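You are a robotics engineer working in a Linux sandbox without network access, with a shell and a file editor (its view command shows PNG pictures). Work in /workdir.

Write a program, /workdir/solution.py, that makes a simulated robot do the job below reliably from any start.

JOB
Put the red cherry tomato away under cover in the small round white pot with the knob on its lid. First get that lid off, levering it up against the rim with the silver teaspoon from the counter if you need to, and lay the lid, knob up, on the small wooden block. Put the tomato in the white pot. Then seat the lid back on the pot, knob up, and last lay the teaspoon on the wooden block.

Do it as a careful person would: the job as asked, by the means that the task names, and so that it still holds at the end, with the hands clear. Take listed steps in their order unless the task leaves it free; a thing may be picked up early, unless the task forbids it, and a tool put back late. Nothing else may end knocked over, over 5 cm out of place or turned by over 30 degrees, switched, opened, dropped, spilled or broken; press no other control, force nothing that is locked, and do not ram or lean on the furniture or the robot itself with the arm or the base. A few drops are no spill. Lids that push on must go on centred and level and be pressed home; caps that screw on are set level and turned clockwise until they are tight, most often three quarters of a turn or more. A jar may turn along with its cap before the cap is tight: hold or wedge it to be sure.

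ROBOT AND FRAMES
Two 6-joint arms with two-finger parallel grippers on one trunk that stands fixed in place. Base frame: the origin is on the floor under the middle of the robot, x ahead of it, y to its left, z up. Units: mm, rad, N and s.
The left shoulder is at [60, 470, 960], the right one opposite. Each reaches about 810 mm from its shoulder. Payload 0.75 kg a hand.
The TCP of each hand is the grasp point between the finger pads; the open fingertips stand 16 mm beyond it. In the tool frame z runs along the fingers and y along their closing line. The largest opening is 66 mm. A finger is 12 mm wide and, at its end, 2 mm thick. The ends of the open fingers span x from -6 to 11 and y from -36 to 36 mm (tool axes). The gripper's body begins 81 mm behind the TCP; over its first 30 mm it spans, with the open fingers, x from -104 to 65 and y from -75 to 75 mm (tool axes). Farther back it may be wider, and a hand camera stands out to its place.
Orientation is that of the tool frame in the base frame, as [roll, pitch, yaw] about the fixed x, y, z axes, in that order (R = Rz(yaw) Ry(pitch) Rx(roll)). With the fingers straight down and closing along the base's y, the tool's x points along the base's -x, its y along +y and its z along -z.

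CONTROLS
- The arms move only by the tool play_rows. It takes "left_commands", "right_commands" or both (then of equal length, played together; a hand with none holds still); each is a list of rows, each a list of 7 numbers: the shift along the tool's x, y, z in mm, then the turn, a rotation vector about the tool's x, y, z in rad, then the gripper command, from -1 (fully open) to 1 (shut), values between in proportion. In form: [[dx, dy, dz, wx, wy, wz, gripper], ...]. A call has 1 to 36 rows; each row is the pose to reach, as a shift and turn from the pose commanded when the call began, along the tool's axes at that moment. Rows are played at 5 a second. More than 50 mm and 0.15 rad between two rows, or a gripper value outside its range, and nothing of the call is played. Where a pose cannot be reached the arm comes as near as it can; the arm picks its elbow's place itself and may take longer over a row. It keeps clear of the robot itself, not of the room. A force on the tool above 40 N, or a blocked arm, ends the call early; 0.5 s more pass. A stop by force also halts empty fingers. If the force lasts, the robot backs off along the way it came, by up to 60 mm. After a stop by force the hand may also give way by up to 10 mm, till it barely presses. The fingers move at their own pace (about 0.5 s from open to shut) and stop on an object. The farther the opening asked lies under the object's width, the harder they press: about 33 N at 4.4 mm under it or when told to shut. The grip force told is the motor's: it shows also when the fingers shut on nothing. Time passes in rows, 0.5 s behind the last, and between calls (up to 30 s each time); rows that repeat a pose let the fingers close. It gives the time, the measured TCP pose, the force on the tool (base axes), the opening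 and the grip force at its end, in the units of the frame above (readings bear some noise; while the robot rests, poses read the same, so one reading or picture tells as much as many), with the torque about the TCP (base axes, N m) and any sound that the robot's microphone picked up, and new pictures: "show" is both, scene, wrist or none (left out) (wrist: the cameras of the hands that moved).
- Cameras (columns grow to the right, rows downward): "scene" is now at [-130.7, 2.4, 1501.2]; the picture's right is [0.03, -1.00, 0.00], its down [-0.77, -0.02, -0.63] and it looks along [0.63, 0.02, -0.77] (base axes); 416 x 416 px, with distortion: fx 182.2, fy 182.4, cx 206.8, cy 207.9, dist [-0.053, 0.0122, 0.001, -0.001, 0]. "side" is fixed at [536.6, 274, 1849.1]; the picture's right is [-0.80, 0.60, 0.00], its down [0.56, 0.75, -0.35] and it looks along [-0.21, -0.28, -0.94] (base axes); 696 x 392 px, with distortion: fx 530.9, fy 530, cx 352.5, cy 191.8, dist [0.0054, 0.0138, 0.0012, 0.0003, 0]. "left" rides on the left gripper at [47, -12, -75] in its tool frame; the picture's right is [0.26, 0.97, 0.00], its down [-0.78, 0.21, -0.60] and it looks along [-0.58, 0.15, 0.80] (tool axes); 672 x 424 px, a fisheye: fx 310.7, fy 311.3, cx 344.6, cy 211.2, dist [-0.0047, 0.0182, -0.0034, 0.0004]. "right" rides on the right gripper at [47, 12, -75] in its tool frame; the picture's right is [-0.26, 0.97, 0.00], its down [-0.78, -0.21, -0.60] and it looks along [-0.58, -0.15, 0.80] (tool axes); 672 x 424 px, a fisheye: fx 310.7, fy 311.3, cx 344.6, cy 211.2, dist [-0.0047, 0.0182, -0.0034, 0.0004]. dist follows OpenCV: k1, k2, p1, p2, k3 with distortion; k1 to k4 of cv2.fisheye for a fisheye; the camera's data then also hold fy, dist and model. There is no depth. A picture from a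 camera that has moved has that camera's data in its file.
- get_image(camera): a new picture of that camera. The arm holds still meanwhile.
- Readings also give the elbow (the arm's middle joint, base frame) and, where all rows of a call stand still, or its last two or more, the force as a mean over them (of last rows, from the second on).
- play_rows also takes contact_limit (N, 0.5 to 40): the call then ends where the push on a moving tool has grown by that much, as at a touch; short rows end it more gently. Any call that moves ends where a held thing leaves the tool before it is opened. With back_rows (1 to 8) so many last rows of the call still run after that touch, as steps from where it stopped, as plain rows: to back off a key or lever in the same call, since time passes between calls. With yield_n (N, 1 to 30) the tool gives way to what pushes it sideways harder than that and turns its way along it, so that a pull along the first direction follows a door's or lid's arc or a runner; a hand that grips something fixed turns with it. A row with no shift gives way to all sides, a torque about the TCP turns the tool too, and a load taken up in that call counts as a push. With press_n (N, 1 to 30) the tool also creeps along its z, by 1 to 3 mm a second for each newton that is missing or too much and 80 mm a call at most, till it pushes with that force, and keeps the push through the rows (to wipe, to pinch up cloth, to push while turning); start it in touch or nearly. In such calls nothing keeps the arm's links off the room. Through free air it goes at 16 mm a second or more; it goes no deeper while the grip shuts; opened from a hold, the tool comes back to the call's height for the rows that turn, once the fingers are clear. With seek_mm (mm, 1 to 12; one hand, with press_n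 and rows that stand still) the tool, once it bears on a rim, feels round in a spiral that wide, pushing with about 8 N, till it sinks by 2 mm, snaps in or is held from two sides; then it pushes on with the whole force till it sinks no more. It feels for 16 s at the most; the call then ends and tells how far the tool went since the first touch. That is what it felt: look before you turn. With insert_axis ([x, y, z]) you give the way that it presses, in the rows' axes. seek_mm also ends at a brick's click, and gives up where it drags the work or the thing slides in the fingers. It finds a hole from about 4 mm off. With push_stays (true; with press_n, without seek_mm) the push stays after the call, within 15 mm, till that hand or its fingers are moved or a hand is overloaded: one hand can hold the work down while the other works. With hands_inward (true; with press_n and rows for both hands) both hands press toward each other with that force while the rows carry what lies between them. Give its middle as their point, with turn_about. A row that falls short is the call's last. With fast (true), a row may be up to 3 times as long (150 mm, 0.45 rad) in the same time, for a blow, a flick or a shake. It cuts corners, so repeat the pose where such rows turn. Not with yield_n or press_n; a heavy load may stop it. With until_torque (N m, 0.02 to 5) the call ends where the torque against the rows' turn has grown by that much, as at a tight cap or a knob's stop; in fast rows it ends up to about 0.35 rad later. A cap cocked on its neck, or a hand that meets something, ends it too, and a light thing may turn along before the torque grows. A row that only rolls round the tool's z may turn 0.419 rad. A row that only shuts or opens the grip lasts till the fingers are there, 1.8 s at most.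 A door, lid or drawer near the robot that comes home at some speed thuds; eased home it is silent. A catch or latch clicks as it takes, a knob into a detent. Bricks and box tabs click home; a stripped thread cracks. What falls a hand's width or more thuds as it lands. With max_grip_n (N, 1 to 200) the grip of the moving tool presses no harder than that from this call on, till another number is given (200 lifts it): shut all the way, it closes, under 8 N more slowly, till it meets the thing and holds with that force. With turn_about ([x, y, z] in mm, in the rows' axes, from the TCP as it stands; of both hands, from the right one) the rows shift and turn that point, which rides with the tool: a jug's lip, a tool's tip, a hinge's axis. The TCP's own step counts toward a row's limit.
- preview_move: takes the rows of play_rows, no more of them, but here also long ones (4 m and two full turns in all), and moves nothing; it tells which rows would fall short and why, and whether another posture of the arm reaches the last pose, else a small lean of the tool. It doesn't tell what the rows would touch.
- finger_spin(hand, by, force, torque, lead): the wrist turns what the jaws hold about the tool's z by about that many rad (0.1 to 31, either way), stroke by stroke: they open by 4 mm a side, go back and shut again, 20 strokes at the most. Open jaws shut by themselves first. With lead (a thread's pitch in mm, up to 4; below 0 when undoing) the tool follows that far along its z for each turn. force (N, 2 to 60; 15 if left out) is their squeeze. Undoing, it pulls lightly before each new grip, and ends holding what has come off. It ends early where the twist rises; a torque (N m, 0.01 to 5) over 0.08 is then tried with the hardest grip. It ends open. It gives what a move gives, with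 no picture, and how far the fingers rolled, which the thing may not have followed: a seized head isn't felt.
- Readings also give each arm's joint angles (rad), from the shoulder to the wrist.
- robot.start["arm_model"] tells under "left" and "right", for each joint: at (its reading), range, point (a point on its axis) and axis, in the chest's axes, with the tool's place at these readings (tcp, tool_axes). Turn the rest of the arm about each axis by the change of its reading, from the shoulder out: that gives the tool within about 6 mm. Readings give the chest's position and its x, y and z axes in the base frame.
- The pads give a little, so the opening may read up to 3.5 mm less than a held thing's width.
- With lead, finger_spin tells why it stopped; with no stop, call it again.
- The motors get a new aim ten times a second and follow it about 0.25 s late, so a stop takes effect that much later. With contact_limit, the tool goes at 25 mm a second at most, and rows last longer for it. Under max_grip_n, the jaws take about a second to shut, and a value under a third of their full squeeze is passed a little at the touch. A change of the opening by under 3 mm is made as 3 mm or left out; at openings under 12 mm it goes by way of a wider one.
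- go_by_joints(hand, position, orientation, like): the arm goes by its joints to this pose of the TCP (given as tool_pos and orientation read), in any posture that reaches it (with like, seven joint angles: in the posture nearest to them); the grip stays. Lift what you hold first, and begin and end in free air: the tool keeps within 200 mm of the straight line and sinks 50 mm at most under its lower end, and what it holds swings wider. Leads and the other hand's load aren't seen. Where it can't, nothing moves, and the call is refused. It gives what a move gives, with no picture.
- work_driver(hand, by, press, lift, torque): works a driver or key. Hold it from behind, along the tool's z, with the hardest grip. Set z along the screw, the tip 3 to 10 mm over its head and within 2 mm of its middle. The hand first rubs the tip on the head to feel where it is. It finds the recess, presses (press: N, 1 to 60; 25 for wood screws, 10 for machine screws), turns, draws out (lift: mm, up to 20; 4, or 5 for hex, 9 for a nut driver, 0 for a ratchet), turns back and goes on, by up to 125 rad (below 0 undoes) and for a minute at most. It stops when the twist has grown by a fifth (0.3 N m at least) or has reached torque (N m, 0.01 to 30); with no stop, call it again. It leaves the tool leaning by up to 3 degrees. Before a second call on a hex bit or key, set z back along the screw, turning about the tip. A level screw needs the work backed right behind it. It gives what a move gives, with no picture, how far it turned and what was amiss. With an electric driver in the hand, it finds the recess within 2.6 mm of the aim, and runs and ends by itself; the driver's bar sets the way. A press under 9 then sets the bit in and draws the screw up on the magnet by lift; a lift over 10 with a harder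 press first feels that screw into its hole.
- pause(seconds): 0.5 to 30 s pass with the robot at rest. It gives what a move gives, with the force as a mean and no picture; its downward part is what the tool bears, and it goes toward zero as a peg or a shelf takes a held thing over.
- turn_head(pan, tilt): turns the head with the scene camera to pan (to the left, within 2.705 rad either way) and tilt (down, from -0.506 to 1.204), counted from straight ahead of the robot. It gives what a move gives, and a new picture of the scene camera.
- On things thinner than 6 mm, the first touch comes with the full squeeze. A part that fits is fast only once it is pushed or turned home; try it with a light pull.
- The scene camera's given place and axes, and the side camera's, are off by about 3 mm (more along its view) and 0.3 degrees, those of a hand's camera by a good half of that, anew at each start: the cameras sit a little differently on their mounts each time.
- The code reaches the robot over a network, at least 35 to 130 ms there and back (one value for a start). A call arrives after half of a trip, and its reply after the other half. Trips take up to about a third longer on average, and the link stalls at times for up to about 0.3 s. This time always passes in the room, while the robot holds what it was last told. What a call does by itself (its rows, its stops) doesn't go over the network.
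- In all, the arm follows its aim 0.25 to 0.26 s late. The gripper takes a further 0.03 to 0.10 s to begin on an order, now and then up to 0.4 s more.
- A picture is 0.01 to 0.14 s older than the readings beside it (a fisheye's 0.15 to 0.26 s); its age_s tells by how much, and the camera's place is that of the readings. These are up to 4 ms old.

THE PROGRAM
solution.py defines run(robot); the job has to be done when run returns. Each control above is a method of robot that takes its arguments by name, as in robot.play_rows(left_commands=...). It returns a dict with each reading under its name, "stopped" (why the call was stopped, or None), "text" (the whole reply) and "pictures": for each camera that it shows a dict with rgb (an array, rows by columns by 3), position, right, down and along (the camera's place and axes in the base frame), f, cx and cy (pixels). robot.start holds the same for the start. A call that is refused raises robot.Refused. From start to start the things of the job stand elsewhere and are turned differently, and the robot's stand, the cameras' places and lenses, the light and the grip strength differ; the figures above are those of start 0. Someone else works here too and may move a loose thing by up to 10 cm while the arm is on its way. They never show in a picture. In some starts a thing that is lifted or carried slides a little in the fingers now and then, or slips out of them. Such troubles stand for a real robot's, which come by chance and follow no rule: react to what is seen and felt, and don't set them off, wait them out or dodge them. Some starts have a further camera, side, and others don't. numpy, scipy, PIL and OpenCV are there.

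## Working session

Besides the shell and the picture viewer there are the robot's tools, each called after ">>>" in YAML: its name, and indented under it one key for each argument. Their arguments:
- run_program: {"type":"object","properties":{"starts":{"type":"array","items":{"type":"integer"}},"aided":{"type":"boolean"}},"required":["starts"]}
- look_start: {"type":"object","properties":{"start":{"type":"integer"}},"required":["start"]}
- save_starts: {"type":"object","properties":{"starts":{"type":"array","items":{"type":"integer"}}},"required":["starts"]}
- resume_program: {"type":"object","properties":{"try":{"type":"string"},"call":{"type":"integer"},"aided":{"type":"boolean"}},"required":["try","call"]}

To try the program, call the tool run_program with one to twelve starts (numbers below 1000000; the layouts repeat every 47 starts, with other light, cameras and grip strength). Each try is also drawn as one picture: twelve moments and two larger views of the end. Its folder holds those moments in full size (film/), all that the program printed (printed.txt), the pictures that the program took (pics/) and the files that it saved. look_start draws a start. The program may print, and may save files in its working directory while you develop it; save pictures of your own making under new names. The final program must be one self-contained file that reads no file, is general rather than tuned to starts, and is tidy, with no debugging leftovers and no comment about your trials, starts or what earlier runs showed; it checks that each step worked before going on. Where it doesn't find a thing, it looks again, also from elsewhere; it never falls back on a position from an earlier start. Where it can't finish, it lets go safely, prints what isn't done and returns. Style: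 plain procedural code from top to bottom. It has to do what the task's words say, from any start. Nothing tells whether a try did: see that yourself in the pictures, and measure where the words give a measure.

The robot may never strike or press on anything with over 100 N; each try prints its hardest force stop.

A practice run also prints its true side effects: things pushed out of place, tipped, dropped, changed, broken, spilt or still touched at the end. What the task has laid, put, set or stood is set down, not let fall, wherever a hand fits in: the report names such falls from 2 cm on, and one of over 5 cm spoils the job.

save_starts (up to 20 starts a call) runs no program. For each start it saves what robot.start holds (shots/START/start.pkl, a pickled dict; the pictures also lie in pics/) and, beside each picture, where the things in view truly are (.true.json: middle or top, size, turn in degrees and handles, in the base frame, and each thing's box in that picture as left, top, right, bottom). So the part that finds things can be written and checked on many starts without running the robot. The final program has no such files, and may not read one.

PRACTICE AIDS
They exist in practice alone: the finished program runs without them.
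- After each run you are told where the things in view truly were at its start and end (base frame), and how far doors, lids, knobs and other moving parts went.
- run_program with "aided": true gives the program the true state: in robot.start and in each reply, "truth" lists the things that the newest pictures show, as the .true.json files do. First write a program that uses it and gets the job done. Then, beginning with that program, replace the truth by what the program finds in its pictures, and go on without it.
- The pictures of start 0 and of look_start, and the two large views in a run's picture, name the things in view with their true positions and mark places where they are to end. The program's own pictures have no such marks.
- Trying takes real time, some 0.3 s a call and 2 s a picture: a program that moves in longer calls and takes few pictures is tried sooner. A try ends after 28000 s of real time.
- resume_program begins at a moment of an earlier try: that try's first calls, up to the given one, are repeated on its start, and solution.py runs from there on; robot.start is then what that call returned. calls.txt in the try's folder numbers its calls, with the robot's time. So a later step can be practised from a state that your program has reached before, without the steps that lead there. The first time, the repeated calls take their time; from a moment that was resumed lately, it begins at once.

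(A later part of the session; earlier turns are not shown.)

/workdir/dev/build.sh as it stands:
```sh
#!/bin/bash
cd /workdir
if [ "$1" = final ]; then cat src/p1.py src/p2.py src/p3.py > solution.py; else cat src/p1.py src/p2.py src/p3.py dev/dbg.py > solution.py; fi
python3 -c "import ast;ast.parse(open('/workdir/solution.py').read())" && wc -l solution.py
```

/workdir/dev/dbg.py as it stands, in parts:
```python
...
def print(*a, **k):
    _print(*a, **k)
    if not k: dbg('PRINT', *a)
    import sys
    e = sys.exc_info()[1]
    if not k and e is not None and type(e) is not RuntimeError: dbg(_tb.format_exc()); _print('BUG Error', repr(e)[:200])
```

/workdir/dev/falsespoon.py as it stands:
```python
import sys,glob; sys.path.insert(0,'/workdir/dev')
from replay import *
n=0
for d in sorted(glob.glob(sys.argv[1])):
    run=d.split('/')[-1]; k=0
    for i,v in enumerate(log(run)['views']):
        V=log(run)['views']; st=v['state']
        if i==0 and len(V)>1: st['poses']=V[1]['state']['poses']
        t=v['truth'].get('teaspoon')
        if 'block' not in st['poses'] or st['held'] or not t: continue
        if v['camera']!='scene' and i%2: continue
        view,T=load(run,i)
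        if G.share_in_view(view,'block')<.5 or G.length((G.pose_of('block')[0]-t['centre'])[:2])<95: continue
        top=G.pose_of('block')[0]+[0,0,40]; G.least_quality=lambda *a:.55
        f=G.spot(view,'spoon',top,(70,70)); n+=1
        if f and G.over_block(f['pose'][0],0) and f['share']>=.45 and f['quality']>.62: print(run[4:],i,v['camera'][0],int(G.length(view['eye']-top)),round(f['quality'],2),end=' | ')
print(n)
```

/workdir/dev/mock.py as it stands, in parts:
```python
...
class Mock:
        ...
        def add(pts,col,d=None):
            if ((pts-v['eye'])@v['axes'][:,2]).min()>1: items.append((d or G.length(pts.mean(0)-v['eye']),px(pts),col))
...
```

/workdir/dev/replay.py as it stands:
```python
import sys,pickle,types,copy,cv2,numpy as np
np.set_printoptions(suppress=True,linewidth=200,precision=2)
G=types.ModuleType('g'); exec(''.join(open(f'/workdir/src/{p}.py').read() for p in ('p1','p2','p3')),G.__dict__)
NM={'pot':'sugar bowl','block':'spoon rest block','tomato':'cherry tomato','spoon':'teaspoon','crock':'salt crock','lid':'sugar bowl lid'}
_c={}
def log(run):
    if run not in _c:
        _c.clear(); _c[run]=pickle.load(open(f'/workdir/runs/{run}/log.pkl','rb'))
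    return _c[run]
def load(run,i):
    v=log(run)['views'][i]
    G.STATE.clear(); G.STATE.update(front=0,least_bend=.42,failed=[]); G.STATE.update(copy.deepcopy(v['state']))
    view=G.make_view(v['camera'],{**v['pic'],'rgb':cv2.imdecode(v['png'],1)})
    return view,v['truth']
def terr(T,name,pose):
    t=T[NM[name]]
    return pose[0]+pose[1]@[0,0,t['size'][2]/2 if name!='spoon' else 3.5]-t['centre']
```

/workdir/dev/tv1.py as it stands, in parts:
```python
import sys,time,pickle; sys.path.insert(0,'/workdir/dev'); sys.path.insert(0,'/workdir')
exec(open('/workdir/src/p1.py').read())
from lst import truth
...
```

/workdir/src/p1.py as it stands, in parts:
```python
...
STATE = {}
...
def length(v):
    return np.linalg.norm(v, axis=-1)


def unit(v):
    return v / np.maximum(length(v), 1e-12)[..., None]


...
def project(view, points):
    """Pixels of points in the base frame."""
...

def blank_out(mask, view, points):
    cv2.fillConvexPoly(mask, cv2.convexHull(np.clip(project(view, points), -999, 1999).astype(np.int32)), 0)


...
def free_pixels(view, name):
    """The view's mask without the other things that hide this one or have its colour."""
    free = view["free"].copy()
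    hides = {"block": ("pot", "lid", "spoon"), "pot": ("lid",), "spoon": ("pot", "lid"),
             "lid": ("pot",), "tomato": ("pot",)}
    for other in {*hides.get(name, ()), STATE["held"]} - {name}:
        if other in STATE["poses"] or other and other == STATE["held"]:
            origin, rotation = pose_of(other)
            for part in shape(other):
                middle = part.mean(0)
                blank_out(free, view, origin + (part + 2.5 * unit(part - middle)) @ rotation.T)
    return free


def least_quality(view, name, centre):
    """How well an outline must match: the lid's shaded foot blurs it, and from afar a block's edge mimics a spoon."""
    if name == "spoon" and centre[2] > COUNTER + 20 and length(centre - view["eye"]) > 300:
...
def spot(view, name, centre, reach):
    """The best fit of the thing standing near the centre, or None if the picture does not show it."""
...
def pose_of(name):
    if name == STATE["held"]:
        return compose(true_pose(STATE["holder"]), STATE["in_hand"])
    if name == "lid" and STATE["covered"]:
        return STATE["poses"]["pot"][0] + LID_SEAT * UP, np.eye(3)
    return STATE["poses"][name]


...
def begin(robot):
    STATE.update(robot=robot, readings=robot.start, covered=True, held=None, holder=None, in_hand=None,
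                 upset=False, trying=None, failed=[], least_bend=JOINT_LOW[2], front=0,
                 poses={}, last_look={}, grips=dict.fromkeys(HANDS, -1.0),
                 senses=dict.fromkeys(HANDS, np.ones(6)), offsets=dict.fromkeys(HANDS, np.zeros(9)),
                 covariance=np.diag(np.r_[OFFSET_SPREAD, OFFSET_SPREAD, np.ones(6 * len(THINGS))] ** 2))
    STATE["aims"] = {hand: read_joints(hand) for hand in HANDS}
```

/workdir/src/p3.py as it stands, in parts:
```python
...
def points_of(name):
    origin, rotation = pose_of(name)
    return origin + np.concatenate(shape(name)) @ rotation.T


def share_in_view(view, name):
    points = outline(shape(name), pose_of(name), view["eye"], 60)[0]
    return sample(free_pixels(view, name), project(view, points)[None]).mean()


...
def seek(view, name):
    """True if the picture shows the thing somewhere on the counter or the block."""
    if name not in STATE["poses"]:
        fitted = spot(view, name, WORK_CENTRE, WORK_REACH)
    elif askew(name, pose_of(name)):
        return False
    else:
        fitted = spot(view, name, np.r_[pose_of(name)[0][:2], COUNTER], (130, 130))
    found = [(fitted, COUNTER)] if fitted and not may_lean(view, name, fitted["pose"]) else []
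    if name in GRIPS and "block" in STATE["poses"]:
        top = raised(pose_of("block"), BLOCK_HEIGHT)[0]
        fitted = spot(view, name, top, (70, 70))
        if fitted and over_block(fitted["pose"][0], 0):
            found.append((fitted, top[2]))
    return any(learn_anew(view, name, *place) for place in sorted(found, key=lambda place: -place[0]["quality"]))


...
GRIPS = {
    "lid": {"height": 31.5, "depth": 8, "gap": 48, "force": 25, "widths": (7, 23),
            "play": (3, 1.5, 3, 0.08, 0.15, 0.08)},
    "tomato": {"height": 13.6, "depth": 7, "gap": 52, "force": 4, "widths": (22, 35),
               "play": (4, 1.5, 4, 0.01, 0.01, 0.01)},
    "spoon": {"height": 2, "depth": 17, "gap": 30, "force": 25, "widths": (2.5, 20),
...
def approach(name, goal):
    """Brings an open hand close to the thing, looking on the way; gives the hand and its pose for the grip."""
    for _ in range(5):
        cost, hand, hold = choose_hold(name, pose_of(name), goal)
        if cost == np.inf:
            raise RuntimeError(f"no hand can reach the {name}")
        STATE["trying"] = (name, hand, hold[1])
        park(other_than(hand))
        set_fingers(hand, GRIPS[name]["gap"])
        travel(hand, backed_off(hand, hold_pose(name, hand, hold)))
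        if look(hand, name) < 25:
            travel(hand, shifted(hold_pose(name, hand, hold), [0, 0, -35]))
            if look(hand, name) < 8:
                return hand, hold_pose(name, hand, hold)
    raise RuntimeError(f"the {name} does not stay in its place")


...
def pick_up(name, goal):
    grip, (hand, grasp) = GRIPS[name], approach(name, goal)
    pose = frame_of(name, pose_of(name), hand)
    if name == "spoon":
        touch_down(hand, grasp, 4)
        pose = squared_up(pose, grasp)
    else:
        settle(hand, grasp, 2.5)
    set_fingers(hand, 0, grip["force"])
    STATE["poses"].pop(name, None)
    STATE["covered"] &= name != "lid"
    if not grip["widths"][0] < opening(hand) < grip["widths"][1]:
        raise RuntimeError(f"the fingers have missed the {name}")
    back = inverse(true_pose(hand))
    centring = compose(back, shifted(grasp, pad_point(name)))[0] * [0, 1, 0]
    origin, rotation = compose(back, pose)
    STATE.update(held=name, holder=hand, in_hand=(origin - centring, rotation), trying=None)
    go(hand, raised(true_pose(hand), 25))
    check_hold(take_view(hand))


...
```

```bash
cd /workdir; python3 - <<'E'
p=open('src/p1.py').read()
p=p.replace('''def blank_out(mask, view, points):
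    cv2.fillConvexPoly(mask, cv2.convexHull(np.clip(project(view, points), -999, 1999).astype(np.int32)), 0)
''','''def silhouette(view, points):
    return cv2.convexHull(np.clip(project(view, points), -999, 1999).round().astype(np.int32))


def blank_out(mask, view, points):
    cv2.fillConvexPoly(mask, silhouette(view, points), 0)
''')
p=p.replace('''                blank_out(free, view, origin + (part + 2.5 * unit(part - middle)) @ rotation.T)
    return free
''','''                blank_out(free, view, origin + (part + 2.5 * unit(part - middle)) @ rotation.T)
    if name == "spoon" and "block" in STATE["poses"] and length(pose_of("block")[0] - view["eye"]) > 330:
        # From afar, the blurred edge of the block shows as a grey streak, much like a spoon.
        cv2.polylines(free, [silhouette(view, points_of("block"))], True, 0, 3)
    return free
''')
open('src/p1.py','w').write(p)
E
cat > dev/truespoon.py <<'E'
import sys,glob; sys.path.insert(0,'/workdir/dev')
from replay import *
for d in sorted(glob.glob(sys.argv[1])):
    run=d.split('/')[-1]
    for i,v in enumerate(log(run)['views']):
        st=v['state']; t=v['truth'].get('teaspoon')
        if 'block' not in st['poses'] or st['held'] or not t or abs(t['centre'][2]-958)>2: continue
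        view,T=load(run,i); top=G.pose_of('block')[0]+[0,0,40]
        if G.length(view['eye']-top)<300 or G.share_in_view(view,'block')<.5: continue
        G.least_quality=lambda *a:.4
        f=G.spot(view,'spoon',top,(70,70))
        print(run[4:],i,v['camera'][0],f and (round(float(f['quality']),2),round(float(f['share']),2),int(G.length(terr(T,'spoon',f['pose'])))),end=' | ')
E
(python3 dev/falsespoon.py 'runs/024_start*' > /tmp/o1 2>&1 & python3 dev/falsespoon.py 'runs/01[18]_start*' > /tmp/o2 2>&1; wait); cat /tmp/o1 /tmp/o2; python3 dev/truespoon.py 'runs/0[12][1834]_start*'
```

```text
start20 29 s 835 0.82 | start20 32 s 835 0.74 | start26 28 r 494 0.63 | start27 46 r 504 0.84 | 77
start13 0 s 844 0.79 | start53 32 r 469 0.68 | 81
start145 42 s (0.93, 0.84, 6) | start145 44 s (0.93, 0.84, 6) | start145 46 s (0.94, 0.84, 6) | start145 47 s (0.94, 0.84, 6) | start145 50 s (0.93, 0.84, 6) | start145 52 s (0.93, 0.84, 6) | start145 54 s (0.95, 0.85, 6) | start145 57 s (0.95, 0.85, 6) | start145 59 s (0.94, 0.84, 6) | start145 60 s (0.92, 0.84, 6) | start145 62 s (0.93, 0.84, 6) | start145 64 s (0.94, 0.84, 6) | start145 65 s (0.94, 0.84, 6) | start145 67 s (0.93, 0.84, 6) | start145 69 s (0.95, 0.84, 6) | start148 40 s (0.9, 0.75, 11) | Traceback (most recent call last):
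  File "/workdir/dev/truespoon.py", line 5, in <module>
    for i,v in enumerate(log(run)['views']):
                         ~~~^^^^^
  File "/workdir/dev/replay.py", line 8, in log
    _c.clear(); _c[run]=pickle.load(open(f'/workdir/runs/{run}/log.pkl','rb'))
                                    ~~~~^^^^^^^^^^^^^^^^^^^^^^^^^^^^^^^^^^^^^
FileNotFoundError: [Errno 2] No such file or directory: '/workdir/runs/021_start141/log.pkl'
```

```bash
cd /workdir; python3 - <<'E'
p=open('src/p1.py').read()
p=p.replace('''def silhouette(view, points):
    return cv2.convexHull(np.clip(project(view, points), -999, 1999).round().astype(np.int32))


def blank_out(mask, view, points):
    cv2.fillConvexPoly(mask, silhouette(view, points), 0)
''','''def blank_out(mask, view, points):
    cv2.fillConvexPoly(mask, cv2.convexHull(np.clip(project(view, points), -999, 1999).astype(np.int32)), 0)
''')
p=p.replace('''    if name == "spoon" and "block" in STATE["poses"] and length(pose_of("block")[0] - view["eye"]) > 330:
        # From afar, the blurred edge of the block shows as a grey streak, much like a spoon.
        cv2.polylines(free, [silhouette(view, points_of("block"))], True, 0, 3)
''','')
p=p.replace('upset=False, trying=None, failed=[], least_bend','upset=False, trying=None, failed=[], carried=set(), least_bend')
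open('src/p1.py','w').write(p)
p=open('src/p3.py').read()
p=p.replace('if name in GRIPS and "block" in STATE["poses"]:','if name in STATE["carried"] and "block" in STATE["poses"]:')
p=p.replace('''    STATE["covered"] &= name != "lid"
''','''    STATE["carried"].add(name)
    STATE["covered"] &= name != "lid"
''')
open('src/p3.py','w').write(p)
E
sed -i 's/G.STATE.update(front=0,least_bend=.42,failed=\[\])/G.STATE.update(front=0,least_bend=.42,failed=[],carried=set())/' dev/replay.py
diff old/src_024/p1.py src/p1.py | head -50; awk 'length>120' src/*.py
(timeout 560 python3 dev/mock.py 0:10 1 1 > /tmp/o1 2>&1 & timeout 560 python3 dev/mock.py 100:110 2 1 > /tmp/o2 2>&1; wait); cat /tmp/o1 /tmp/o2 | cut -c1-260
```

```text
413a414,420
> def least_quality(view, name, centre):
>     """How well an outline must match: the lid's shaded foot blurs it, and from afar a block's edge mimics a spoon."""
>     if name == "spoon" and centre[2] > COUNTER + 20 and length(centre - view["eye"]) > 300:
>         return 0.86
>     return 0.45 if name == "lid" else 0.55
> 
> 
424,425c431,433
<     fits = [f for f in fits if f and f["quality"] > 0.55 and tilt(f["pose"][1]) < 4 * spread[3] + 0.1
<             and abs(f["pose"][0][2] - centre[2]) < 3 * spread[2] and f["pose"][0][0] > STATE["front"] + 15]
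---
>     fits = [f for f in fits if f and f["quality"] > least_quality(view, name, centre)
>             and tilt(f["pose"][1]) < 4 * spread[3] + 0.1 and abs(f["pose"][0][2] - centre[2]) < 3 * spread[2]
>             and f["pose"][0][0] > STATE["front"] + 15]
445c453
<             for guess in search(view, name, centre, (200, 280), rotations, 5 if name == "lid" else 3)]
---
>             for guess in search(view, name, centre, (200, 340), rotations, 5 if name == "lid" else 3)]
537c545
<                  upset=False, trying=None, failed=[], least_bend=JOINT_LOW[2], front=0,
---
>                  upset=False, trying=None, failed=[], carried=set(), least_bend=JOINT_LOW[2], front=0,
0 1 2 3 4 
5 FAIL {'lid': 955.0, 'tomato': 915.0, 'spoon': 915.0} 120s real 12 ['slip tomato 94->915', 'moved spoon [-35. -40.]']  ['no hand can reach the tomato', 'no hand can reach the tomato', 'no hand can reach the tomato', 'no hand can reach the tomato', 'no hand ca
6 7 8 9 100 
101 OK   203s real 19 ['moved pot [-30. -48.]', 'BUMP'] ('left', [481.0, -118.0, 935.0], 52.0, None, 90) []
102 103 104 
105 FAIL {'lid': 980.0, 'tomato': 923.0, 'spoon': 915.0} 304s real 78 ['slip lid 23->973', 'slip lid 31->980']  ['no hand can reach the lid', 'no hand can reach the lid', 'no hand can reach the lid', 'no hand can reach the lid', 'no hand can reach the lid', 'n
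106 107 108 109 
```

```bash
cd /workdir; grep -v "  move\|fingers" /tmp/mock/m105/dbg.txt | tail -62 | head -44 | cut -c1-170; grep -v "  move\|fingers" /tmp/mock/m5/dbg.txt | grep -n "tomato\|pot  " | tail -4 | cut -c1-170
```

```text
[118]    spoon  q0.90 s0.41 at [439.8  -6.7 915.1] err [-2.8  0.1  0.1] 0deg 
[119]    STOPPED the held thing left the tool | 
[119] PRINT seating the lid on the pot: the left arm was stopped: the held thing left the tool
[119] RECOVER
[123] VIEWS_AROUND
[126] VIEW 45 scene
[126]    pot    q0.74 s1.00 at [511.1 134.  915.3] err [-2.4  0.2  0.3] 
[126]    block  q1.00 s1.00 at [447.2 316.4 915. ] err [-2.4  0.4  0. ] 0deg 
[126]    spoon  q1.00 s1.00 at [439.9  -6.6 915.1] err [-2.7  0.2  0.1] 0deg 
[127] VIEW 46 left [ 286.   457.7 1152. ] lean 2
[129] VIEW 47 left [ 569.3  149.5 1075.4] lean 30
[129]    pot    q0.89 s1.00 at [511.1 134.1 915.3] err [-2.4  0.2  0.3] REJECTED
[129]    pot    q0.89 s1.00 at [511.5 146.4 915.6] err [-2.  12.6  0.6] 
[129]    block  q0.84 s0.29 at [447.6 315.3 915. ] err [-2.1 -0.7 -0. ] -1deg 
[130] VIEW 48 left [ 569.4  149.6 1069.1] lean 29
[132] VIEW 49 left [ 470.4  306.3 1063.9] lean 0
[132]    block  q0.95 s0.59 at [447.  316.6 914.8] err [-2.7  0.7 -0.2] -0deg 
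[132]    spoon  q0.93 s0.51 at [439.9  -6.4 915. ] err [-2.7  0.3 -0. ] 0deg 
[132]    pot    q0.86 s0.31 at [512.3 146.1 915.8] err [-1.2 12.2  0.8] REJECTED
[134] VIEW 50 left [ 441.8  351.7 1130.7] lean 0
[134]    spoon  q0.95 s0.76 at [439.9  -6.4 915. ] err [-2.7  0.3 -0. ] 0deg 
[134]    block  q0.96 s0.66 at [448.7 314.9 914.8] err [-1.  -1.1 -0.2] -0deg 
[134]    pot    q0.90 s0.40 at [513.  146.4 915.8] err [-0.5 12.5  0.8] REJECTED
[136] VIEW 51 left [ 352.8  197.6 1129.8] lean 0
[136]    block  q0.98 s1.00 at [448.2 315.1 914.8] err [-1.4 -0.8 -0.2] -0deg 
[136]    pot    q0.84 s0.53 at [512.5 146.4 915.8] err [-1.  12.6  0.8] REJECTED
[136]    pot    q0.84 s0.53 at [509.8 135.4 915.8] err [-3.7  1.5  0.8] 
[138] VIEW 52 left [ 241.3  113.4 1129.9] lean 0
[138]    block  q0.90 s0.84 at [448.  315.2 914.8] err [-1.6 -0.7 -0.2] -0deg 
[138]    pot    q0.69 s0.49 at [509.7 135.3 915.8] err [-3.8  1.4  0.8] 
[138]    spoon  q0.79 s0.22 at [439.8  -6.2 915. ] err [-2.8  0.6 -0. ] 0deg 
[142] VIEW 53 right [ 442.  -351.7 1130.2] lean 0
[142]    spoon  q0.99 s0.84 at [439.8  -6.2 915. ] err [-2.7  0.6 -0. ] 0deg 
[144] VIEW 54 right [ 352.7 -197.1 1129.8] lean 0
[144]    spoon  q0.85 s0.29 at [439.8  -6.2 915. ] err [-2.7  0.6 -0. ] 0deg 
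[144]    pot    q0.80 s0.23 at [510.  133.9 915.8] err [-3.5  0.   0.8] 
[146] VIEW 55 right [ 241.3 -113.4 1130. ] lean 0
[146]    pot    q0.72 s1.00 at [509.8 133.8 915.8] err [-3.7 -0.   0.8] 
[146]    block  q1.00 s1.00 at [447.9 314.4 914.8] err [-1.7 -1.5 -0.2] -0deg 
[146]    spoon  q0.98 s0.82 at [440.1  -6.1 915. ] err [-2.5  0.7 -0. ] 0deg 
[146] FALLEN lid 1.42 (array([515., 147., 996.]), 175, 'err [-1.   1.3 16.4]', None)
[146] PICK_UP lid pot
[146] PRINT seating the lid on the pot: no hand can reach the lid
[146] RECOVER
84:[ 58] PRINT putting the tomato in the pot: no hand can reach the tomato
86:[ 60] PICK_UP tomato pot
87:[ 60] PRINT putting the tomato in the pot: no hand can reach the tomato
89:[ 62] PRINT not done: putting the tomato in the pot
```

```bash
cd /workdir; grep -H "FALLEN lid" runs/0*/dbg.txt | sed 's/runs\///; s/\/dbg.txt//; s/array//' | cut -c1-130; cat dev/drop.py; grep -c . runs/0*/printed.txt | head -0; grep -H "left the tool" runs/01[18]*/dbg.txt runs/024*/dbg.txt | grep PRINT | cut -c1-90
```

```text
014_start101:[ 43] FALLEN lid 3.11 (([430., 116., 967.]), 28, 'err [ 4.8  4.  -0.3] tt27', 27)
014_start102:[ 43] FALLEN lid 3.24 (([497., 281., 956.]), 1, 'err [5.4 0.5 0.6]', 0)
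014_start103:[ 41] FALLEN lid 3.82 (([445., 132., 950.]), 138, 'err [ 0.5 -6.4  1.6] tt138', 138)
014_start103:[ 85] FALLEN lid 2.99 (([558., 179., 916.]), 0, 'err [ 1.4 -4.3  0.7]', 0)
014_start104:[ 44] FALLEN lid 3.52 (([521., 141., 941.]), 49, 'err [-1.5  2.8  0.8] tt50', 50)
014_start95:[ 42] FALLEN lid 2.19 (([544., 101., 969.]), 24, 'err [2.  6.5 0.2] tt25', 25)
014_start96:[ 41] FALLEN lid 4.01 (([370., 210., 942.]), 52, 'err [-2.6  2.2  0.3] tt53', 53)
014_start98:[ 42] FALLEN lid 3.28 (([482., 170., 965.]), 16, 'err [5.8 3.8 1.4] tt15', 15)
014_start99:[ 41] FALLEN lid 4.05 (([448., 219., 956.]), 1, 'err [4.2 1.8 1.2]', 0)
024_start27:[ 52] FALLEN lid 2.09 (([556., 234., 957.]), 1, 'err [3.6 1.2 2.1]', 0)
024_start28:[103] FALLEN lid 3.73 (([514., 239., 916.]), 1, 'err [-2.9  2.   1.2]', 0)
024_start29:[ 81] FALLEN lid 2.44 (([482., 136., 956.]), 1, 'err [1.9 0.5 1.4]', 0)


# ======================================================== development: let the lid go once on its way
_G = {'left': 1, 'from': None}
_getattr = _Robot.__getattr__
def _getattr2(self, n):
    f = _getattr(self, n)
    if n != 'play_rows': return f
    def g(**kw):
        hand = 'left' if 'left_commands' in kw else 'right'; rows = kw[hand + '_commands']
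        if STATE['held'] == 'lid' and _G['left'] and 'block' in STATE['poses'] and 'pot' in STATE['poses']:
            if _G['from'] is None:
                _G['from'] = pose_of('lid')[0]
                rng = np.random.default_rng(int(sum(self.start['left_joint angles']) * 1e4 + np.asarray(self.start['pictures']['scene']['rgb']).sum()))
                _G['at'] = rng.uniform(12, length(pose_of('pot')[0] - pose_of('block')[0]) - 25)
            base = tool_pose(hand, STATE['aims'][hand] + STATE['offsets'][hand][:6])
            for k, row in enumerate(rows):
                if length((base[0] + base[1] @ row[:3] - _G['from'])[:2]) > _G['at']:
                    _G['left'] -= 1; _G['from'] = None
                    f(**{hand + '_commands': rows[:k + 1] + [rows[k][:6] + [-0.2]] * 3})
                    r = f(**{hand + '_commands': [[0, 0, 0, 0, 0, 0, 1]] * 4})
                    dbg('INDUCED DROP at', round(_G['at']), true_pose(hand)[0].round())
                    return {**r, 'stopped': 'induced drop'}
        return f(**kw)
    return g
_Robot.__getattr__ = _getattr2
runs/011_start11/dbg.txt:[ 55] PRINT seating the lid on the pot: the left arm was stopped:
runs/011_start15/dbg.txt:[ 54] PRINT seating the lid on the pot: the left arm was stopped:
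runs/018_start143/dbg.txt:[112] PRINT laying the teaspoon on the block: the left arm was s
runs/018_start143/dbg.txt:[162] PRINT laying the teaspoon on the block: the left arm was s
runs/024_start24/dbg.txt:[151] PRINT laying the teaspoon on the block: the left arm was st
runs/024_start25/dbg.txt:[131] PRINT laying the teaspoon on the block: the left arm was st
runs/024_start28/dbg.txt:[ 76] PRINT seating the lid on the pot: the left arm was stopped:
```

```bash
cd /workdir; python3 - <<'E'
p=open('src/p3.py').read()
p=p.replace('''        if cost == np.inf:
            raise RuntimeError(f"no hand can reach the {name}")
''','''        if cost == np.inf:
            STATE["poses"].pop(name, None)
            raise RuntimeError(f"no hand can reach the {name}")
''')
open('src/p3.py','w').write(p)
E
dev/build.sh; (timeout 300 python3 dev/mock.py 4:7 1 1 > /tmp/o1 2>&1 & timeout 300 python3 dev/mock.py 110:114 2 1 > /tmp/o2 2>&1; wait); cat /tmp/o1 /tmp/o2 | cut -c1-200
```

```text
1464 solution.py
4 
5 FAIL {'lid': 955.0, 'tomato': 915.0, 'spoon': 915.0} 208s real 22 ['slip tomato 94->915', 'moved spoon [-35. -40.]']  ['no hand can reach the tomato', 'no hand can reach the tomato', 'no hand can re
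6 110 111 112 113 
```

>>> run_program:
  starts: [24,20,68,69,70,72,73,74,75,76]
  aided: true

```text
start 24: the program ran to its end; ended at 172 s after 94 calls; force stops 0; side effects: none; picture: runs/025_start24/film.png
truly, at the start (base frame, mm): sugar bowl lid middle [540.0, 180.0, 991.0], turned -90.0 degrees; spoon rest block middle [511.0, 320.0, 935.0], turned 123.0 degrees; cherry tomato middle [575.0, 45.0, 929.0], turned 28.0 degrees; sugar bowl middle [540.0, 180.0, 947.0], turned -90.0 degrees; teaspoon middle [458.0, 19.0, 918.0], turned -164.0 degrees
truly, at the end (base frame, mm): sugar bowl lid middle [541.0, 180.0, 991.0], turned -81.0 degrees; spoon rest block middle [506.0, 316.0, 935.0], turned 123.0 degrees; cherry tomato middle [541.0, 178.0, 937.0], turned -1.0 degrees; sugar bowl middle [541.0, 180.0, 947.0], turned -92.0 degrees; teaspoon middle [507.0, 318.0, 958.0], turned 132.0 degrees; front right burner knob middle [328.0, 620.0, 855.0], turned to 0.0 degrees (shut 0.0, open 180.0); back right burner knob middle [328.0, 720.0, 855.0], turned to 0.0 degrees (shut 0.0, open 180.0)
truly, parts that move: front right burner knob turns from 0 (shut) to 180 (open) degrees: 0 at the start, 0 to 0 on the way, 0 at the end; back right burner knob turns from 0 (shut) to 180 (open) degrees: 0 at the start, 0 to 0 on the way, 0 at the end; wide chest top drawer slides from 0 (shut) to 418 (open) mm: 0 at the start, 0 to 0 on the way, 0 at the end; wide chest middle drawer slides from 0 (shut) to 418 (open) mm: 0 at the start, 0 to 0 on the way, 0 at the end

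start 20: the program ran to its end; ended at 535 s after 243 calls; force stops 0; side effects: none; picture: runs/025_start20/film.png
truly, at the start (base frame, mm): sugar bowl lid middle [399.0, 150.0, 991.0], turned -90.0 degrees; spoon rest block middle [425.0, 299.0, 935.0], turned -146.0 degrees; cherry tomato middle [362.0, -73.0, 929.0], turned 159.0 degrees; sugar bowl middle [399.0, 150.0, 947.0], turned -90.0 degrees; teaspoon middle [358.0, 36.0, 918.0], turned 171.0 degrees; front right burner knob middle [228.0, 620.0, 855.0], turned to 0.0 degrees (shut 0.0, open 180.0)
truly, at the end (base frame, mm): sugar bowl lid middle [400.0, 149.0, 991.0], turned 101.0 degrees; spoon rest block middle [422.0, 302.0, 935.0], turned -146.0 degrees; cherry tomato middle [396.0, 153.0, 937.0], turned -173.0 degrees; sugar bowl middle [399.0, 149.0, 947.0], turned -90.0 degrees; teaspoon middle [423.0, 301.0, 958.0], turned -146.0 degrees; front right burner knob middle [228.0, 620.0, 855.0], turned to 0.0 degrees (shut 0.0, open 180.0); back right burner knob middle [228.0, 720.0, 855.0], turned to 0.0 degrees (shut 0.0, open 180.0)
truly, parts that move: front right burner knob turns from 0 (shut) to 180 (open) degrees: 0 at the start, 0 to 0 on the way, 0 at the end; back right burner knob turns from 0 (shut) to 180 (open) degrees: 0 at the start, 0 to 0 on the way, 0 at the end; wide chest top drawer slides from 0 (shut) to 418 (open) mm: 0 at the start, 0 to 0 on the way, 0 at the end; wide chest middle drawer slides from 0 (shut) to 418 (open) mm: 0 at the start, 0 to 0 on the way, 0 at the end
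seating the lid on the pot: the left arm was stopped: stopped in row 8 (left hand): the held thing left the tool; the commanded pose is now the measured one
seating the lid on the pot: the left arm was stopped: stopped in row 6 (left hand): the held thing left the tool; the commanded pose is now the measured one
seating the lid on the pot: the left arm was stopped: stopped in row 16 (left hand): the held thing left the tool; the commanded pose is now the measured one

start 68: the program ran to its end; ended at 193 s after 98 calls; force stops 0; side effects: none; picture: runs/025_start68/film.png
truly, at the start (base frame, mm): sugar bowl lid middle [440.0, 113.0, 991.0], turned -90.0 degrees; spoon rest block middle [455.0, 298.0, 935.0], turned -118.0 degrees; cherry tomato middle [432.0, -275.0, 929.0], turned -97.0 degrees; sugar bowl middle [440.0, 113.0, 947.0], turned -90.0 degrees; teaspoon middle [350.0, -22.0, 918.0], turned 129.0 degrees; canister lid middle [600.0, -96.0, 1042.0], turned -90.0 degrees; salt crock middle [600.0, -96.0, 974.0], turned -90.0 degrees
truly, at the end (base frame, mm): sugar bowl lid middle [441.0, 114.0, 991.0], turned -99.0 degrees; spoon rest block middle [458.0, 297.0, 935.0], turned -118.0 degrees; cherry tomato middle [441.0, 120.0, 937.0], turned -39.0 degrees; sugar bowl middle [440.0, 113.0, 947.0], turned -90.0 degrees; teaspoon middle [460.0, 297.0, 958.0], turned -118.0 degrees; front right burner knob middle [228.0, 620.0, 855.0], turned to 0.0 degrees (shut 0.0, open 180.0); back right burner knob middle [228.0, 720.0, 855.0], turned to 0.0 degrees (shut 0.0, open 180.0)
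truly, parts that move: front right burner knob turns from 0 (shut) to 180 (open) degrees: 0 at the start, 0 to 0 on the way, 0 at the end; back right burner knob turns from 0 (shut) to 180 (open) degrees: 0 at the start, 0 to 0 on the way, 0 at the end; wide chest top drawer slides from 0 (shut) to 418 (open) mm: 0 at the start, 0 to 0 on the way, 0 at the end

start 69: the program ran to its end; ended at 233 s after 116 calls; force stops 0; side effects: none; picture: runs/025_start69/film.png
truly, at the start (base frame, mm): sugar bowl lid middle [540.0, -7.0, 991.0], turned -90.0 degrees; spoon rest block middle [527.0, 186.0, 935.0], turned 27.0 degrees; cherry tomato middle [578.0, -353.0, 929.0], turned 121.0 degrees; sugar bowl middle [540.0, -7.0, 947.0], turned -90.0 degrees; teaspoon middle [482.0, -107.0, 918.0], turned 176.0 degrees; front right burner knob middle [328.0, 520.0, 855.0], turned to 0.0 degrees (shut 0.0, open 180.0); back right burner knob middle [328.0, 620.0, 855.0], turned to 0.0 degrees (shut 0.0, open 180.0)
truly, at the end (base frame, mm): sugar bowl lid middle [540.0, -7.0, 991.0], turned -90.0 degrees; spoon rest block middle [525.0, 190.0, 935.0], turned 27.0 degrees; cherry tomato middle [528.0, -15.0, 936.0], turned 83.0 degrees; sugar bowl middle [540.0, -6.0, 947.0], turned -90.0 degrees; teaspoon middle [527.0, 190.0, 958.0], turned 26.0 degrees; front right burner knob middle [328.0, 520.0, 855.0], turned to 0.0 degrees (shut 0.0, open 180.0); back right burner knob middle [328.0, 620.0, 855.0], turned to 0.0 degrees (shut 0.0, open 180.0)
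truly, parts that move: front right burner knob turns from 0 (shut) to 180 (open) degrees: 0 at the start, 0 to 0 on the way, 0 at the end; back right burner knob turns from 0 (shut) to 180 (open) degrees: 0 at the start, 0 to 0 on the way, 0 at the end; wide chest top drawer slides from 0 (shut) to 418 (open) mm: 0 at the start, 0 to 0 on the way, 0 at the end; wide chest middle drawer slides from 0 (shut) to 418 (open) mm: 0 at the start, 0 to 0 on the way, 0 at the end

start 70: the program ran to its end; ended at 241 s after 122 calls; force stops 0; side effects: none; picture: runs/025_start70/film.png
truly, at the start (base frame, mm): sugar bowl lid middle [402.0, 50.0, 991.0], turned -90.0 degrees; spoon rest block middle [373.0, 232.0, 935.0], turned -66.0 degrees; cherry tomato middle [397.0, -257.0, 929.0], turned 113.0 degrees; sugar bowl middle [402.0, 50.0, 947.0], turned -90.0 degrees; teaspoon middle [341.0, -92.0, 918.0], turned -137.0 degrees; canister lid middle [562.0, -159.0, 1042.0], turned -90.0 degrees; salt crock middle [562.0, -159.0, 974.0], turned -90.0 degrees
truly, at the end (base frame, mm): sugar bowl lid middle [402.0, 50.0, 991.0], turned -90.0 degrees; spoon rest block middle [369.0, 230.0, 935.0], turned -66.0 degrees; cherry tomato middle [414.0, 65.0, 939.0], turned 140.0 degrees; sugar bowl middle [402.0, 50.0, 947.0], turned -90.0 degrees; teaspoon middle [372.0, 229.0, 958.0], turned -67.0 degrees; front right burner knob middle [228.0, 520.0, 855.0], turned to 0.0 degrees (shut 0.0, open 180.0); back right burner knob middle [228.0, 620.0, 855.0], turned to 0.0 degrees (shut 0.0, open 180.0); canister lid middle [562.0, -159.0, 1042.0], turned -90.0 degrees; salt crock middle [562.0, -159.0, 974.0], turned -90.0 degrees
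truly, parts that move: front right burner knob turns from 0 (shut) to 180 (open) degrees: 0 at the start, 0 to 0 on the way, 0 at the end; back right burner knob turns from 0 (shut) to 180 (open) degrees: 0 at the start, 0 to 0 on the way, 0 at the end; wide chest top drawer slides from 0 (shut) to 418 (open) mm: 0 at the start, 0 to 0 on the way, 0 at the end; wide chest middle drawer slides from 0 (shut) to 418 (open) mm: 0 at the start, 0 to 0 on the way, 0 at the end

start 72: the program ran to its end; ended at 178 s after 97 calls; force stops 0; side effects: none; picture: runs/025_start72/film.png
truly, at the start (base frame, mm): sugar bowl lid middle [540.0, 65.0, 991.0], turned -90.0 degrees; spoon rest block middle [521.0, 248.0, 935.0], turned -70.0 degrees; cherry tomato middle [526.0, -255.0, 929.0], turned -175.0 degrees; sugar bowl middle [540.0, 65.0, 947.0], turned -90.0 degrees; teaspoon middle [460.0, -55.0, 918.0], turned 145.0 degrees; canister lid middle [700.0, -144.0, 1042.0], turned -90.0 degrees
truly, at the end (base frame, mm): sugar bowl lid middle [540.0, 65.0, 991.0], turned -81.0 degrees; spoon rest block middle [517.0, 247.0, 935.0], turned -70.0 degrees; cherry tomato middle [537.0, 79.0, 937.0], turned 10.0 degrees; sugar bowl middle [541.0, 65.0, 947.0], turned -91.0 degrees; teaspoon middle [520.0, 248.0, 958.0], turned 111.0 degrees; front right burner knob middle [328.0, 570.0, 855.0], turned to 0.0 degrees (shut 0.0, open 180.0); back right burner knob middle [328.0, 670.0, 855.0], turned to 0.0 degrees (shut 0.0, open 180.0)
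truly, parts that move: front right burner knob turns from 0 (shut) to 180 (open) degrees: 0 at the start, 0 to 0 on the way, 0 at the end; back right burner knob turns from 0 (shut) to 180 (open) degrees: 0 at the start, 0 to 0 on the way, 0 at the end; wide chest top drawer slides from 0 (shut) to 418 (open) mm: 0 at the start, 0 to 0 on the way, 0 at the end

start 73: the program ran to its end; ended at 243 s after 119 calls; force stops 0; side effects: none; picture: runs/025_start73/film.png
truly, at the start (base frame, mm): sugar bowl lid middle [540.0, -6.0, 991.0], turned -90.0 degrees; spoon rest block middle [510.0, 195.0, 935.0], turned -133.0 degrees; cherry tomato middle [464.0, -320.0, 929.0], turned 86.0 degrees; sugar bowl middle [540.0, -6.0, 947.0], turned -90.0 degrees; teaspoon middle [432.0, -111.0, 918.0], turned 79.0 degrees
truly, at the end (base frame, mm): sugar bowl lid middle [540.0, -7.0, 991.0], turned -92.0 degrees; spoon rest block middle [510.0, 195.0, 935.0], turned -133.0 degrees; cherry tomato middle [555.0, 7.0, 939.0], turned 111.0 degrees; sugar bowl middle [540.0, -6.0, 947.0], turned -90.0 degrees; teaspoon middle [523.0, 208.0, 958.0], turned -134.0 degrees; front right burner knob middle [328.0, 520.0, 855.0], turned to 0.0 degrees (shut 0.0, open 180.0); back right burner knob middle [328.0, 620.0, 855.0], turned to 0.0 degrees (shut 0.0, open 180.0)
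truly, parts that move: front right burner knob turns from 0 (shut) to 180 (open) degrees: 0 at the start, 0 to 0 on the way, 0 at the end; back right burner knob turns from 0 (shut) to 180 (open) degrees: 0 at the start, 0 to 0 on the way, 0 at the end; wide chest top drawer slides from 0 (shut) to 418 (open) mm: 0 at the start, 0 to 0 on the way, 0 at the end

start 74: the program ran to its end; ended at 191 s after 99 calls; force stops 0; side effects: none; picture: runs/025_start74/film.png
truly, at the start (base frame, mm): sugar bowl lid middle [540.0, -14.0, 991.0], turned -90.0 degrees; spoon rest block middle [554.0, 231.0, 935.0], turned 7.0 degrees; cherry tomato middle [501.0, -156.0, 929.0], turned -48.0 degrees; sugar bowl middle [540.0, -14.0, 947.0], turned -90.0 degrees; teaspoon middle [450.0, -84.0, 918.0], turned -90.0 degrees
truly, at the end (base frame, mm): sugar bowl lid middle [541.0, -16.0, 991.0], turned -88.0 degrees; spoon rest block middle [554.0, 231.0, 935.0], turned 7.0 degrees; cherry tomato middle [557.0, -5.0, 939.0], turned -20.0 degrees; sugar bowl middle [541.0, -15.0, 947.0], turned -89.0 degrees; teaspoon middle [558.0, 230.0, 958.0], turned -1.0 degrees; front right burner knob middle [328.0, 520.0, 855.0], turned to 0.0 degrees (shut 0.0, open 180.0); back right burner knob middle [328.0, 620.0, 855.0], turned to 0.0 degrees (shut 0.0, open 180.0)
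truly, parts that move: front right burner knob turns from 0 (shut) to 180 (open) degrees: 0 at the start, 0 to 0 on the way, 0 at the end; back right burner knob turns from 0 (shut) to 180 (open) degrees: 0 at the start, 0 to 0 on the way, 0 at the end; wide chest top drawer slides from 0 (shut) to 418 (open) mm: 0 at the start, 0 to 0 on the way, 0 at the end; wide chest middle drawer slides from 0 (shut) to 418 (open) mm: 0 at the start, 0 to 0 on the way, 0 at the end

start 75: the program ran to its end; ended at 225 s after 120 calls; force stops 0; side effects: none; picture: runs/025_start75/film.png
truly, at the start (base frame, mm): sugar bowl lid middle [512.0, 150.0, 991.0], turned -90.0 degrees; spoon rest block middle [505.0, 337.0, 935.0], turned -7.0 degrees; cherry tomato middle [387.0, -210.0, 929.0], turned 114.0 degrees; sugar bowl middle [512.0, 150.0, 947.0], turned -90.0 degrees; teaspoon middle [414.0, 91.0, 918.0], turned -105.0 degrees
truly, at the end (base frame, mm): sugar bowl lid middle [517.0, 151.0, 991.0], turned -101.0 degrees; spoon rest block middle [505.0, 337.0, 935.0], turned -7.0 degrees; cherry tomato middle [518.0, 149.0, 937.0], turned 167.0 degrees; sugar bowl middle [516.0, 150.0, 947.0], turned -89.0 degrees; teaspoon middle [508.0, 337.0, 958.0], turned -8.0 degrees; front right burner knob middle [278.0, 620.0, 855.0], turned to 0.0 degrees (shut 0.0, open 180.0); back right burner knob middle [278.0, 720.0, 855.0], turned to 0.0 degrees (shut 0.0, open 180.0)
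truly, parts that move: front right burner knob turns from 0 (shut) to 180 (open) degrees: 0 at the start, 0 to 0 on the way, 0 at the end; back right burner knob turns from 0 (shut) to 180 (open) degrees: 0 at the start, 0 to 0 on the way, 0 at the end; wide chest top drawer slides from 0 (shut) to 418 (open) mm: 0 at the start, 0 to 0 on the way, 0 at the end; wide chest middle drawer slides from 0 (shut) to 418 (open) mm: 0 at the start, 0 to 0 on the way, 0 at the end

start 76: the program ran to its end; ended at 403 s after 174 calls; force stops 0; side effects: none; picture: runs/025_start76/film.png
truly, at the start (base frame, mm): sugar bowl lid middle [540.0, -26.0, 991.0], turned -90.0 degrees; spoon rest block middle [482.0, 135.0, 935.0], turned -35.0 degrees; cherry tomato middle [589.0, -171.0, 929.0], turned 26.0 degrees; sugar bowl middle [540.0, -26.0, 947.0], turned -90.0 degrees; teaspoon middle [437.0, -145.0, 918.0], turned -51.0 degrees; canister lid middle [700.0, -235.0, 1042.0], turned -90.0 degrees; salt crock middle [700.0, -235.0, 974.0], turned -90.0 degrees
truly, at the end (base frame, mm): sugar bowl lid middle [539.0, -25.0, 991.0], turned -31.0 degrees; spoon rest block middle [482.0, 135.0, 935.0], turned -35.0 degrees; cherry tomato middle [533.0, -20.0, 937.0], turned 64.0 degrees; sugar bowl middle [539.0, -25.0, 947.0], turned -89.0 degrees; teaspoon middle [485.0, 135.0, 958.0], turned -26.0 degrees; front right burner knob middle [328.0, 420.0, 855.0], turned to 0.0 degrees (shut 0.0, open 180.0); back right burner knob middle [328.0, 520.0, 855.0], turned to 0.0 degrees (shut 0.0, open 180.0)
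truly, parts that move: front right burner knob turns from 0 (shut) to 180 (open) degrees: 0 at the start, 0 to 0 on the way, 0 at the end; back right burner knob turns from 0 (shut) to 180 (open) degrees: 0 at the start, 0 to 0 on the way, 0 at the end; wide chest top drawer slides from 0 (shut) to 418 (open) mm: 0 at the start, 0 to 0 on the way, 0 at the end; wide chest middle drawer slides from 0 (shut) to 418 (open) mm: 0 at the start, 0 to 0 on the way, 0 at the end
seating the lid on the pot: the lid is not where it was
seating the lid on the pot: the left arm was stopped: stopped in row 8 (left hand): the held thing left the tool; the commanded pose is now the measured one
```

```bash
cd /workdir; grep -n "PRINT\|CHOOSE\|FALLEN\|HOLD lid\|SOUND\|STOPOVER\|fingers left 0" runs/025_start20/dbg.txt | cut -c1-190 | head -60
```

```text
11:[  3] CHOOSE lid block 0.00 left lean 0 world 0 pad [ 0.  0. 32.] q [-0.75  0.61  0.96 -0.    1.57  0.  ]
24:[ 10]   fingers left 0 -> 18.5 f 22.1
27:[ 12]    HOLD lid q0.91 s0.43 grip pt [ 5.3 -1.2  7.9] up [ 0.016  0.011 -1.   ] tilt 1.2 at [398.4 150.1 997.6] err [1.3 2.5 0.6] w 18.5
32:[ 15]    HOLD lid q0.97 s0.71 grip pt [ 6.2 -0.9  8.3] up [ 0.031 -0.004 -1.   ] tilt 1.3 at [429.4 301.3 976. ] err [0.  4.2 0. ] tt1 w 18.5
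37:[ 17]    HOLD lid q0.97 s0.72 grip pt [ 6. -1.  8.] up [ 0.034 -0.006 -0.999] tilt 0.0 at [425.4 302.3 976.3] err [-0.6  4.3  1.3] tt2 w 18.5
52:[ 22] CHOOSE tomato pot 0.44 left lean 25 world 25 pad [ 0.  0. 14.] q [-1.06  0.92  0.75  0.    1.04 -0.  ]
63:[ 29]   fingers left 0 -> 27.7 f 3.3
93:[ 43] CHOOSE lid pot 0.00 left lean 0 world 0 pad [ 0.  0. 32.] q [-0.43  0.36  1.38 -0.    1.4  -0.  ]
107:[ 50]   fingers left 0 -> 18.5 f 22.3
109:[ 51] PRINT seating the lid on the pot: the left arm was stopped: stopped in row 8 (left hand): the held thing left the tool; the commanded pose is now the measured one
157:[ 78] FALLEN lid 3.42 (array([424., 304., 956.]), 1, 'err [-2.2  6.5  0.9]', 0)
159:[ 78] CHOOSE lid pot 0.00 left lean 0 world 0 pad [ 0.  0. 32.] q [-0.43  0.36  1.39  0.    1.39 -0.  ]
174:[ 87]   fingers left 0 -> 18.5 f 23.2
177:[ 89]    HOLD lid q0.97 s0.70 grip pt [ 2.7 -1.2  8.2] up [ 0.004  0.007 -1.   ] tilt 0.8 at [423.1 300.3 979.1] err [-1.9  5.5  1.1] w 18.5
181:[ 91] PRINT seating the lid on the pot: the left arm was stopped: stopped in row 6 (left hand): the held thing left the tool; the commanded pose is now the measured one
229:[118] FALLEN lid 2.48 (array([526., 175., 950.]), 139, 'err [1.1 6.5 1.1] tt138', 138)
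231:[118] CHOOSE lid pot 6.60 left lean 125 world 14 pad [ 24. -14.   7.] q [-0.54  0.63  1.09 -0.02  1.18 -1.21]
244:[127]   fingers left 0 -> 18.2 f 22.8
247:[129]    HOLD lid q0.23 s0.66 grip pt [ 2.2  4.6 46.4] up [0.004 0.828 0.561] tilt 138.9 at [526.5 172.8 978.5] err [ 5.9 -0.4  5.9] tt121 w 12.4
249:[129] STOPOVER [464.  72. 982.]
263:[136] CHOOSE lid pot 0.55 left lean 15 world 15 pad [ 0.  0. 32.] q [-0.75  0.83  0.81  0.    1.24  0.  ]
275:[143]   fingers left 0 -> 18.5 f 22.9
278:[145]    HOLD lid q0.98 s0.75 grip pt [ 2.1 -1.2  7.3] up [-0.249  0.006 -0.968] tilt 0.3 at [477.6  75.  938.9] err [0.6 6.1 0.9] w 18.5
282:[147] PRINT seating the lid on the pot: the left arm was stopped: stopped in row 16 (left hand): the held thing left the tool; the commanded pose is now the measured one
329:[174] FALLEN lid 2.13 (array([552., 182., 950.]), 139, 'err [-0.6  7.2  1.5] tt138', 138)
331:[174] CHOOSE lid pot 6.62 left lean 125 world 14 pad [27. -7.  7.] q [-0.51  0.69  0.98 -0.02  1.22 -1.36]
344:[183]   fingers left 0 -> 18.5 f 23.2
347:[185]    HOLD lid q0.27 s0.68 grip pt [ 3.9  4.4 46.8] up [-0.003  0.826  0.564] tilt 138.9 at [553.7 180.7 973.7] err [6.9 0.6 6.1] tt122 w 13.1
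349:[185] STOPOVER [517. 253. 982.]
364:[192] CHOOSE lid pot 0.00 left lean 0 world 0 pad [ 0.  0. 32.] q [-0.48  0.76  0.91 -0.    1.48 -0.  ]
378:[201]   fingers left 0 -> 18.7 f 23.6
381:[203]    HOLD lid q0.97 s0.70 grip pt [ 2.4 -0.4  8.6] up [ 0.012  0.005 -1.   ] tilt 0.5 at [509.  234.4 937.6] err [-2.   8.5  0.6] w 18.7
386:[206]    HOLD lid q0.97 s0.70 grip pt [ 2.1 -1.4  9.1] up [ 0.011  0.014 -1.   ] tilt 0.5 at [485.7 244.4 996.4] err [-2.3  8.5  0.4] w 18.7
392:[208]    HOLD lid q0.87 s0.34 grip pt [ 2.7 -1.2  8.5] up [ 0.013  0.003 -1.   ] tilt 0.9 at [400.  156.8 993.6] err [-1.2  6.5  0.6] tt1 w 18.7
397:[209]    HOLD lid q0.88 s0.34 grip pt [ 2.8 -1.2  8.5] up [ 0.015  0.004 -1.   ] tilt 0.8 at [399.6 156.6 993.6] err [-1.6  6.4  0.6] tt1 w 18.7
405:[216]    HOLD lid None grip pt [ 2.8 -1.2  8.5] up [ 0.015  0.004 -1.   ] tilt 0.6 at [398.5 155.  974. ] err [-1.7  6.1  1. ] w 18.7
416:[222] CHOOSE spoon block 0.19 left lean 0 world 0 pad [0. 0. 0.] q [-0.96  0.83  0.86  0.    1.45 -0.81]
429:[229]   fingers left 0 -> 9.5 f 23.2
```

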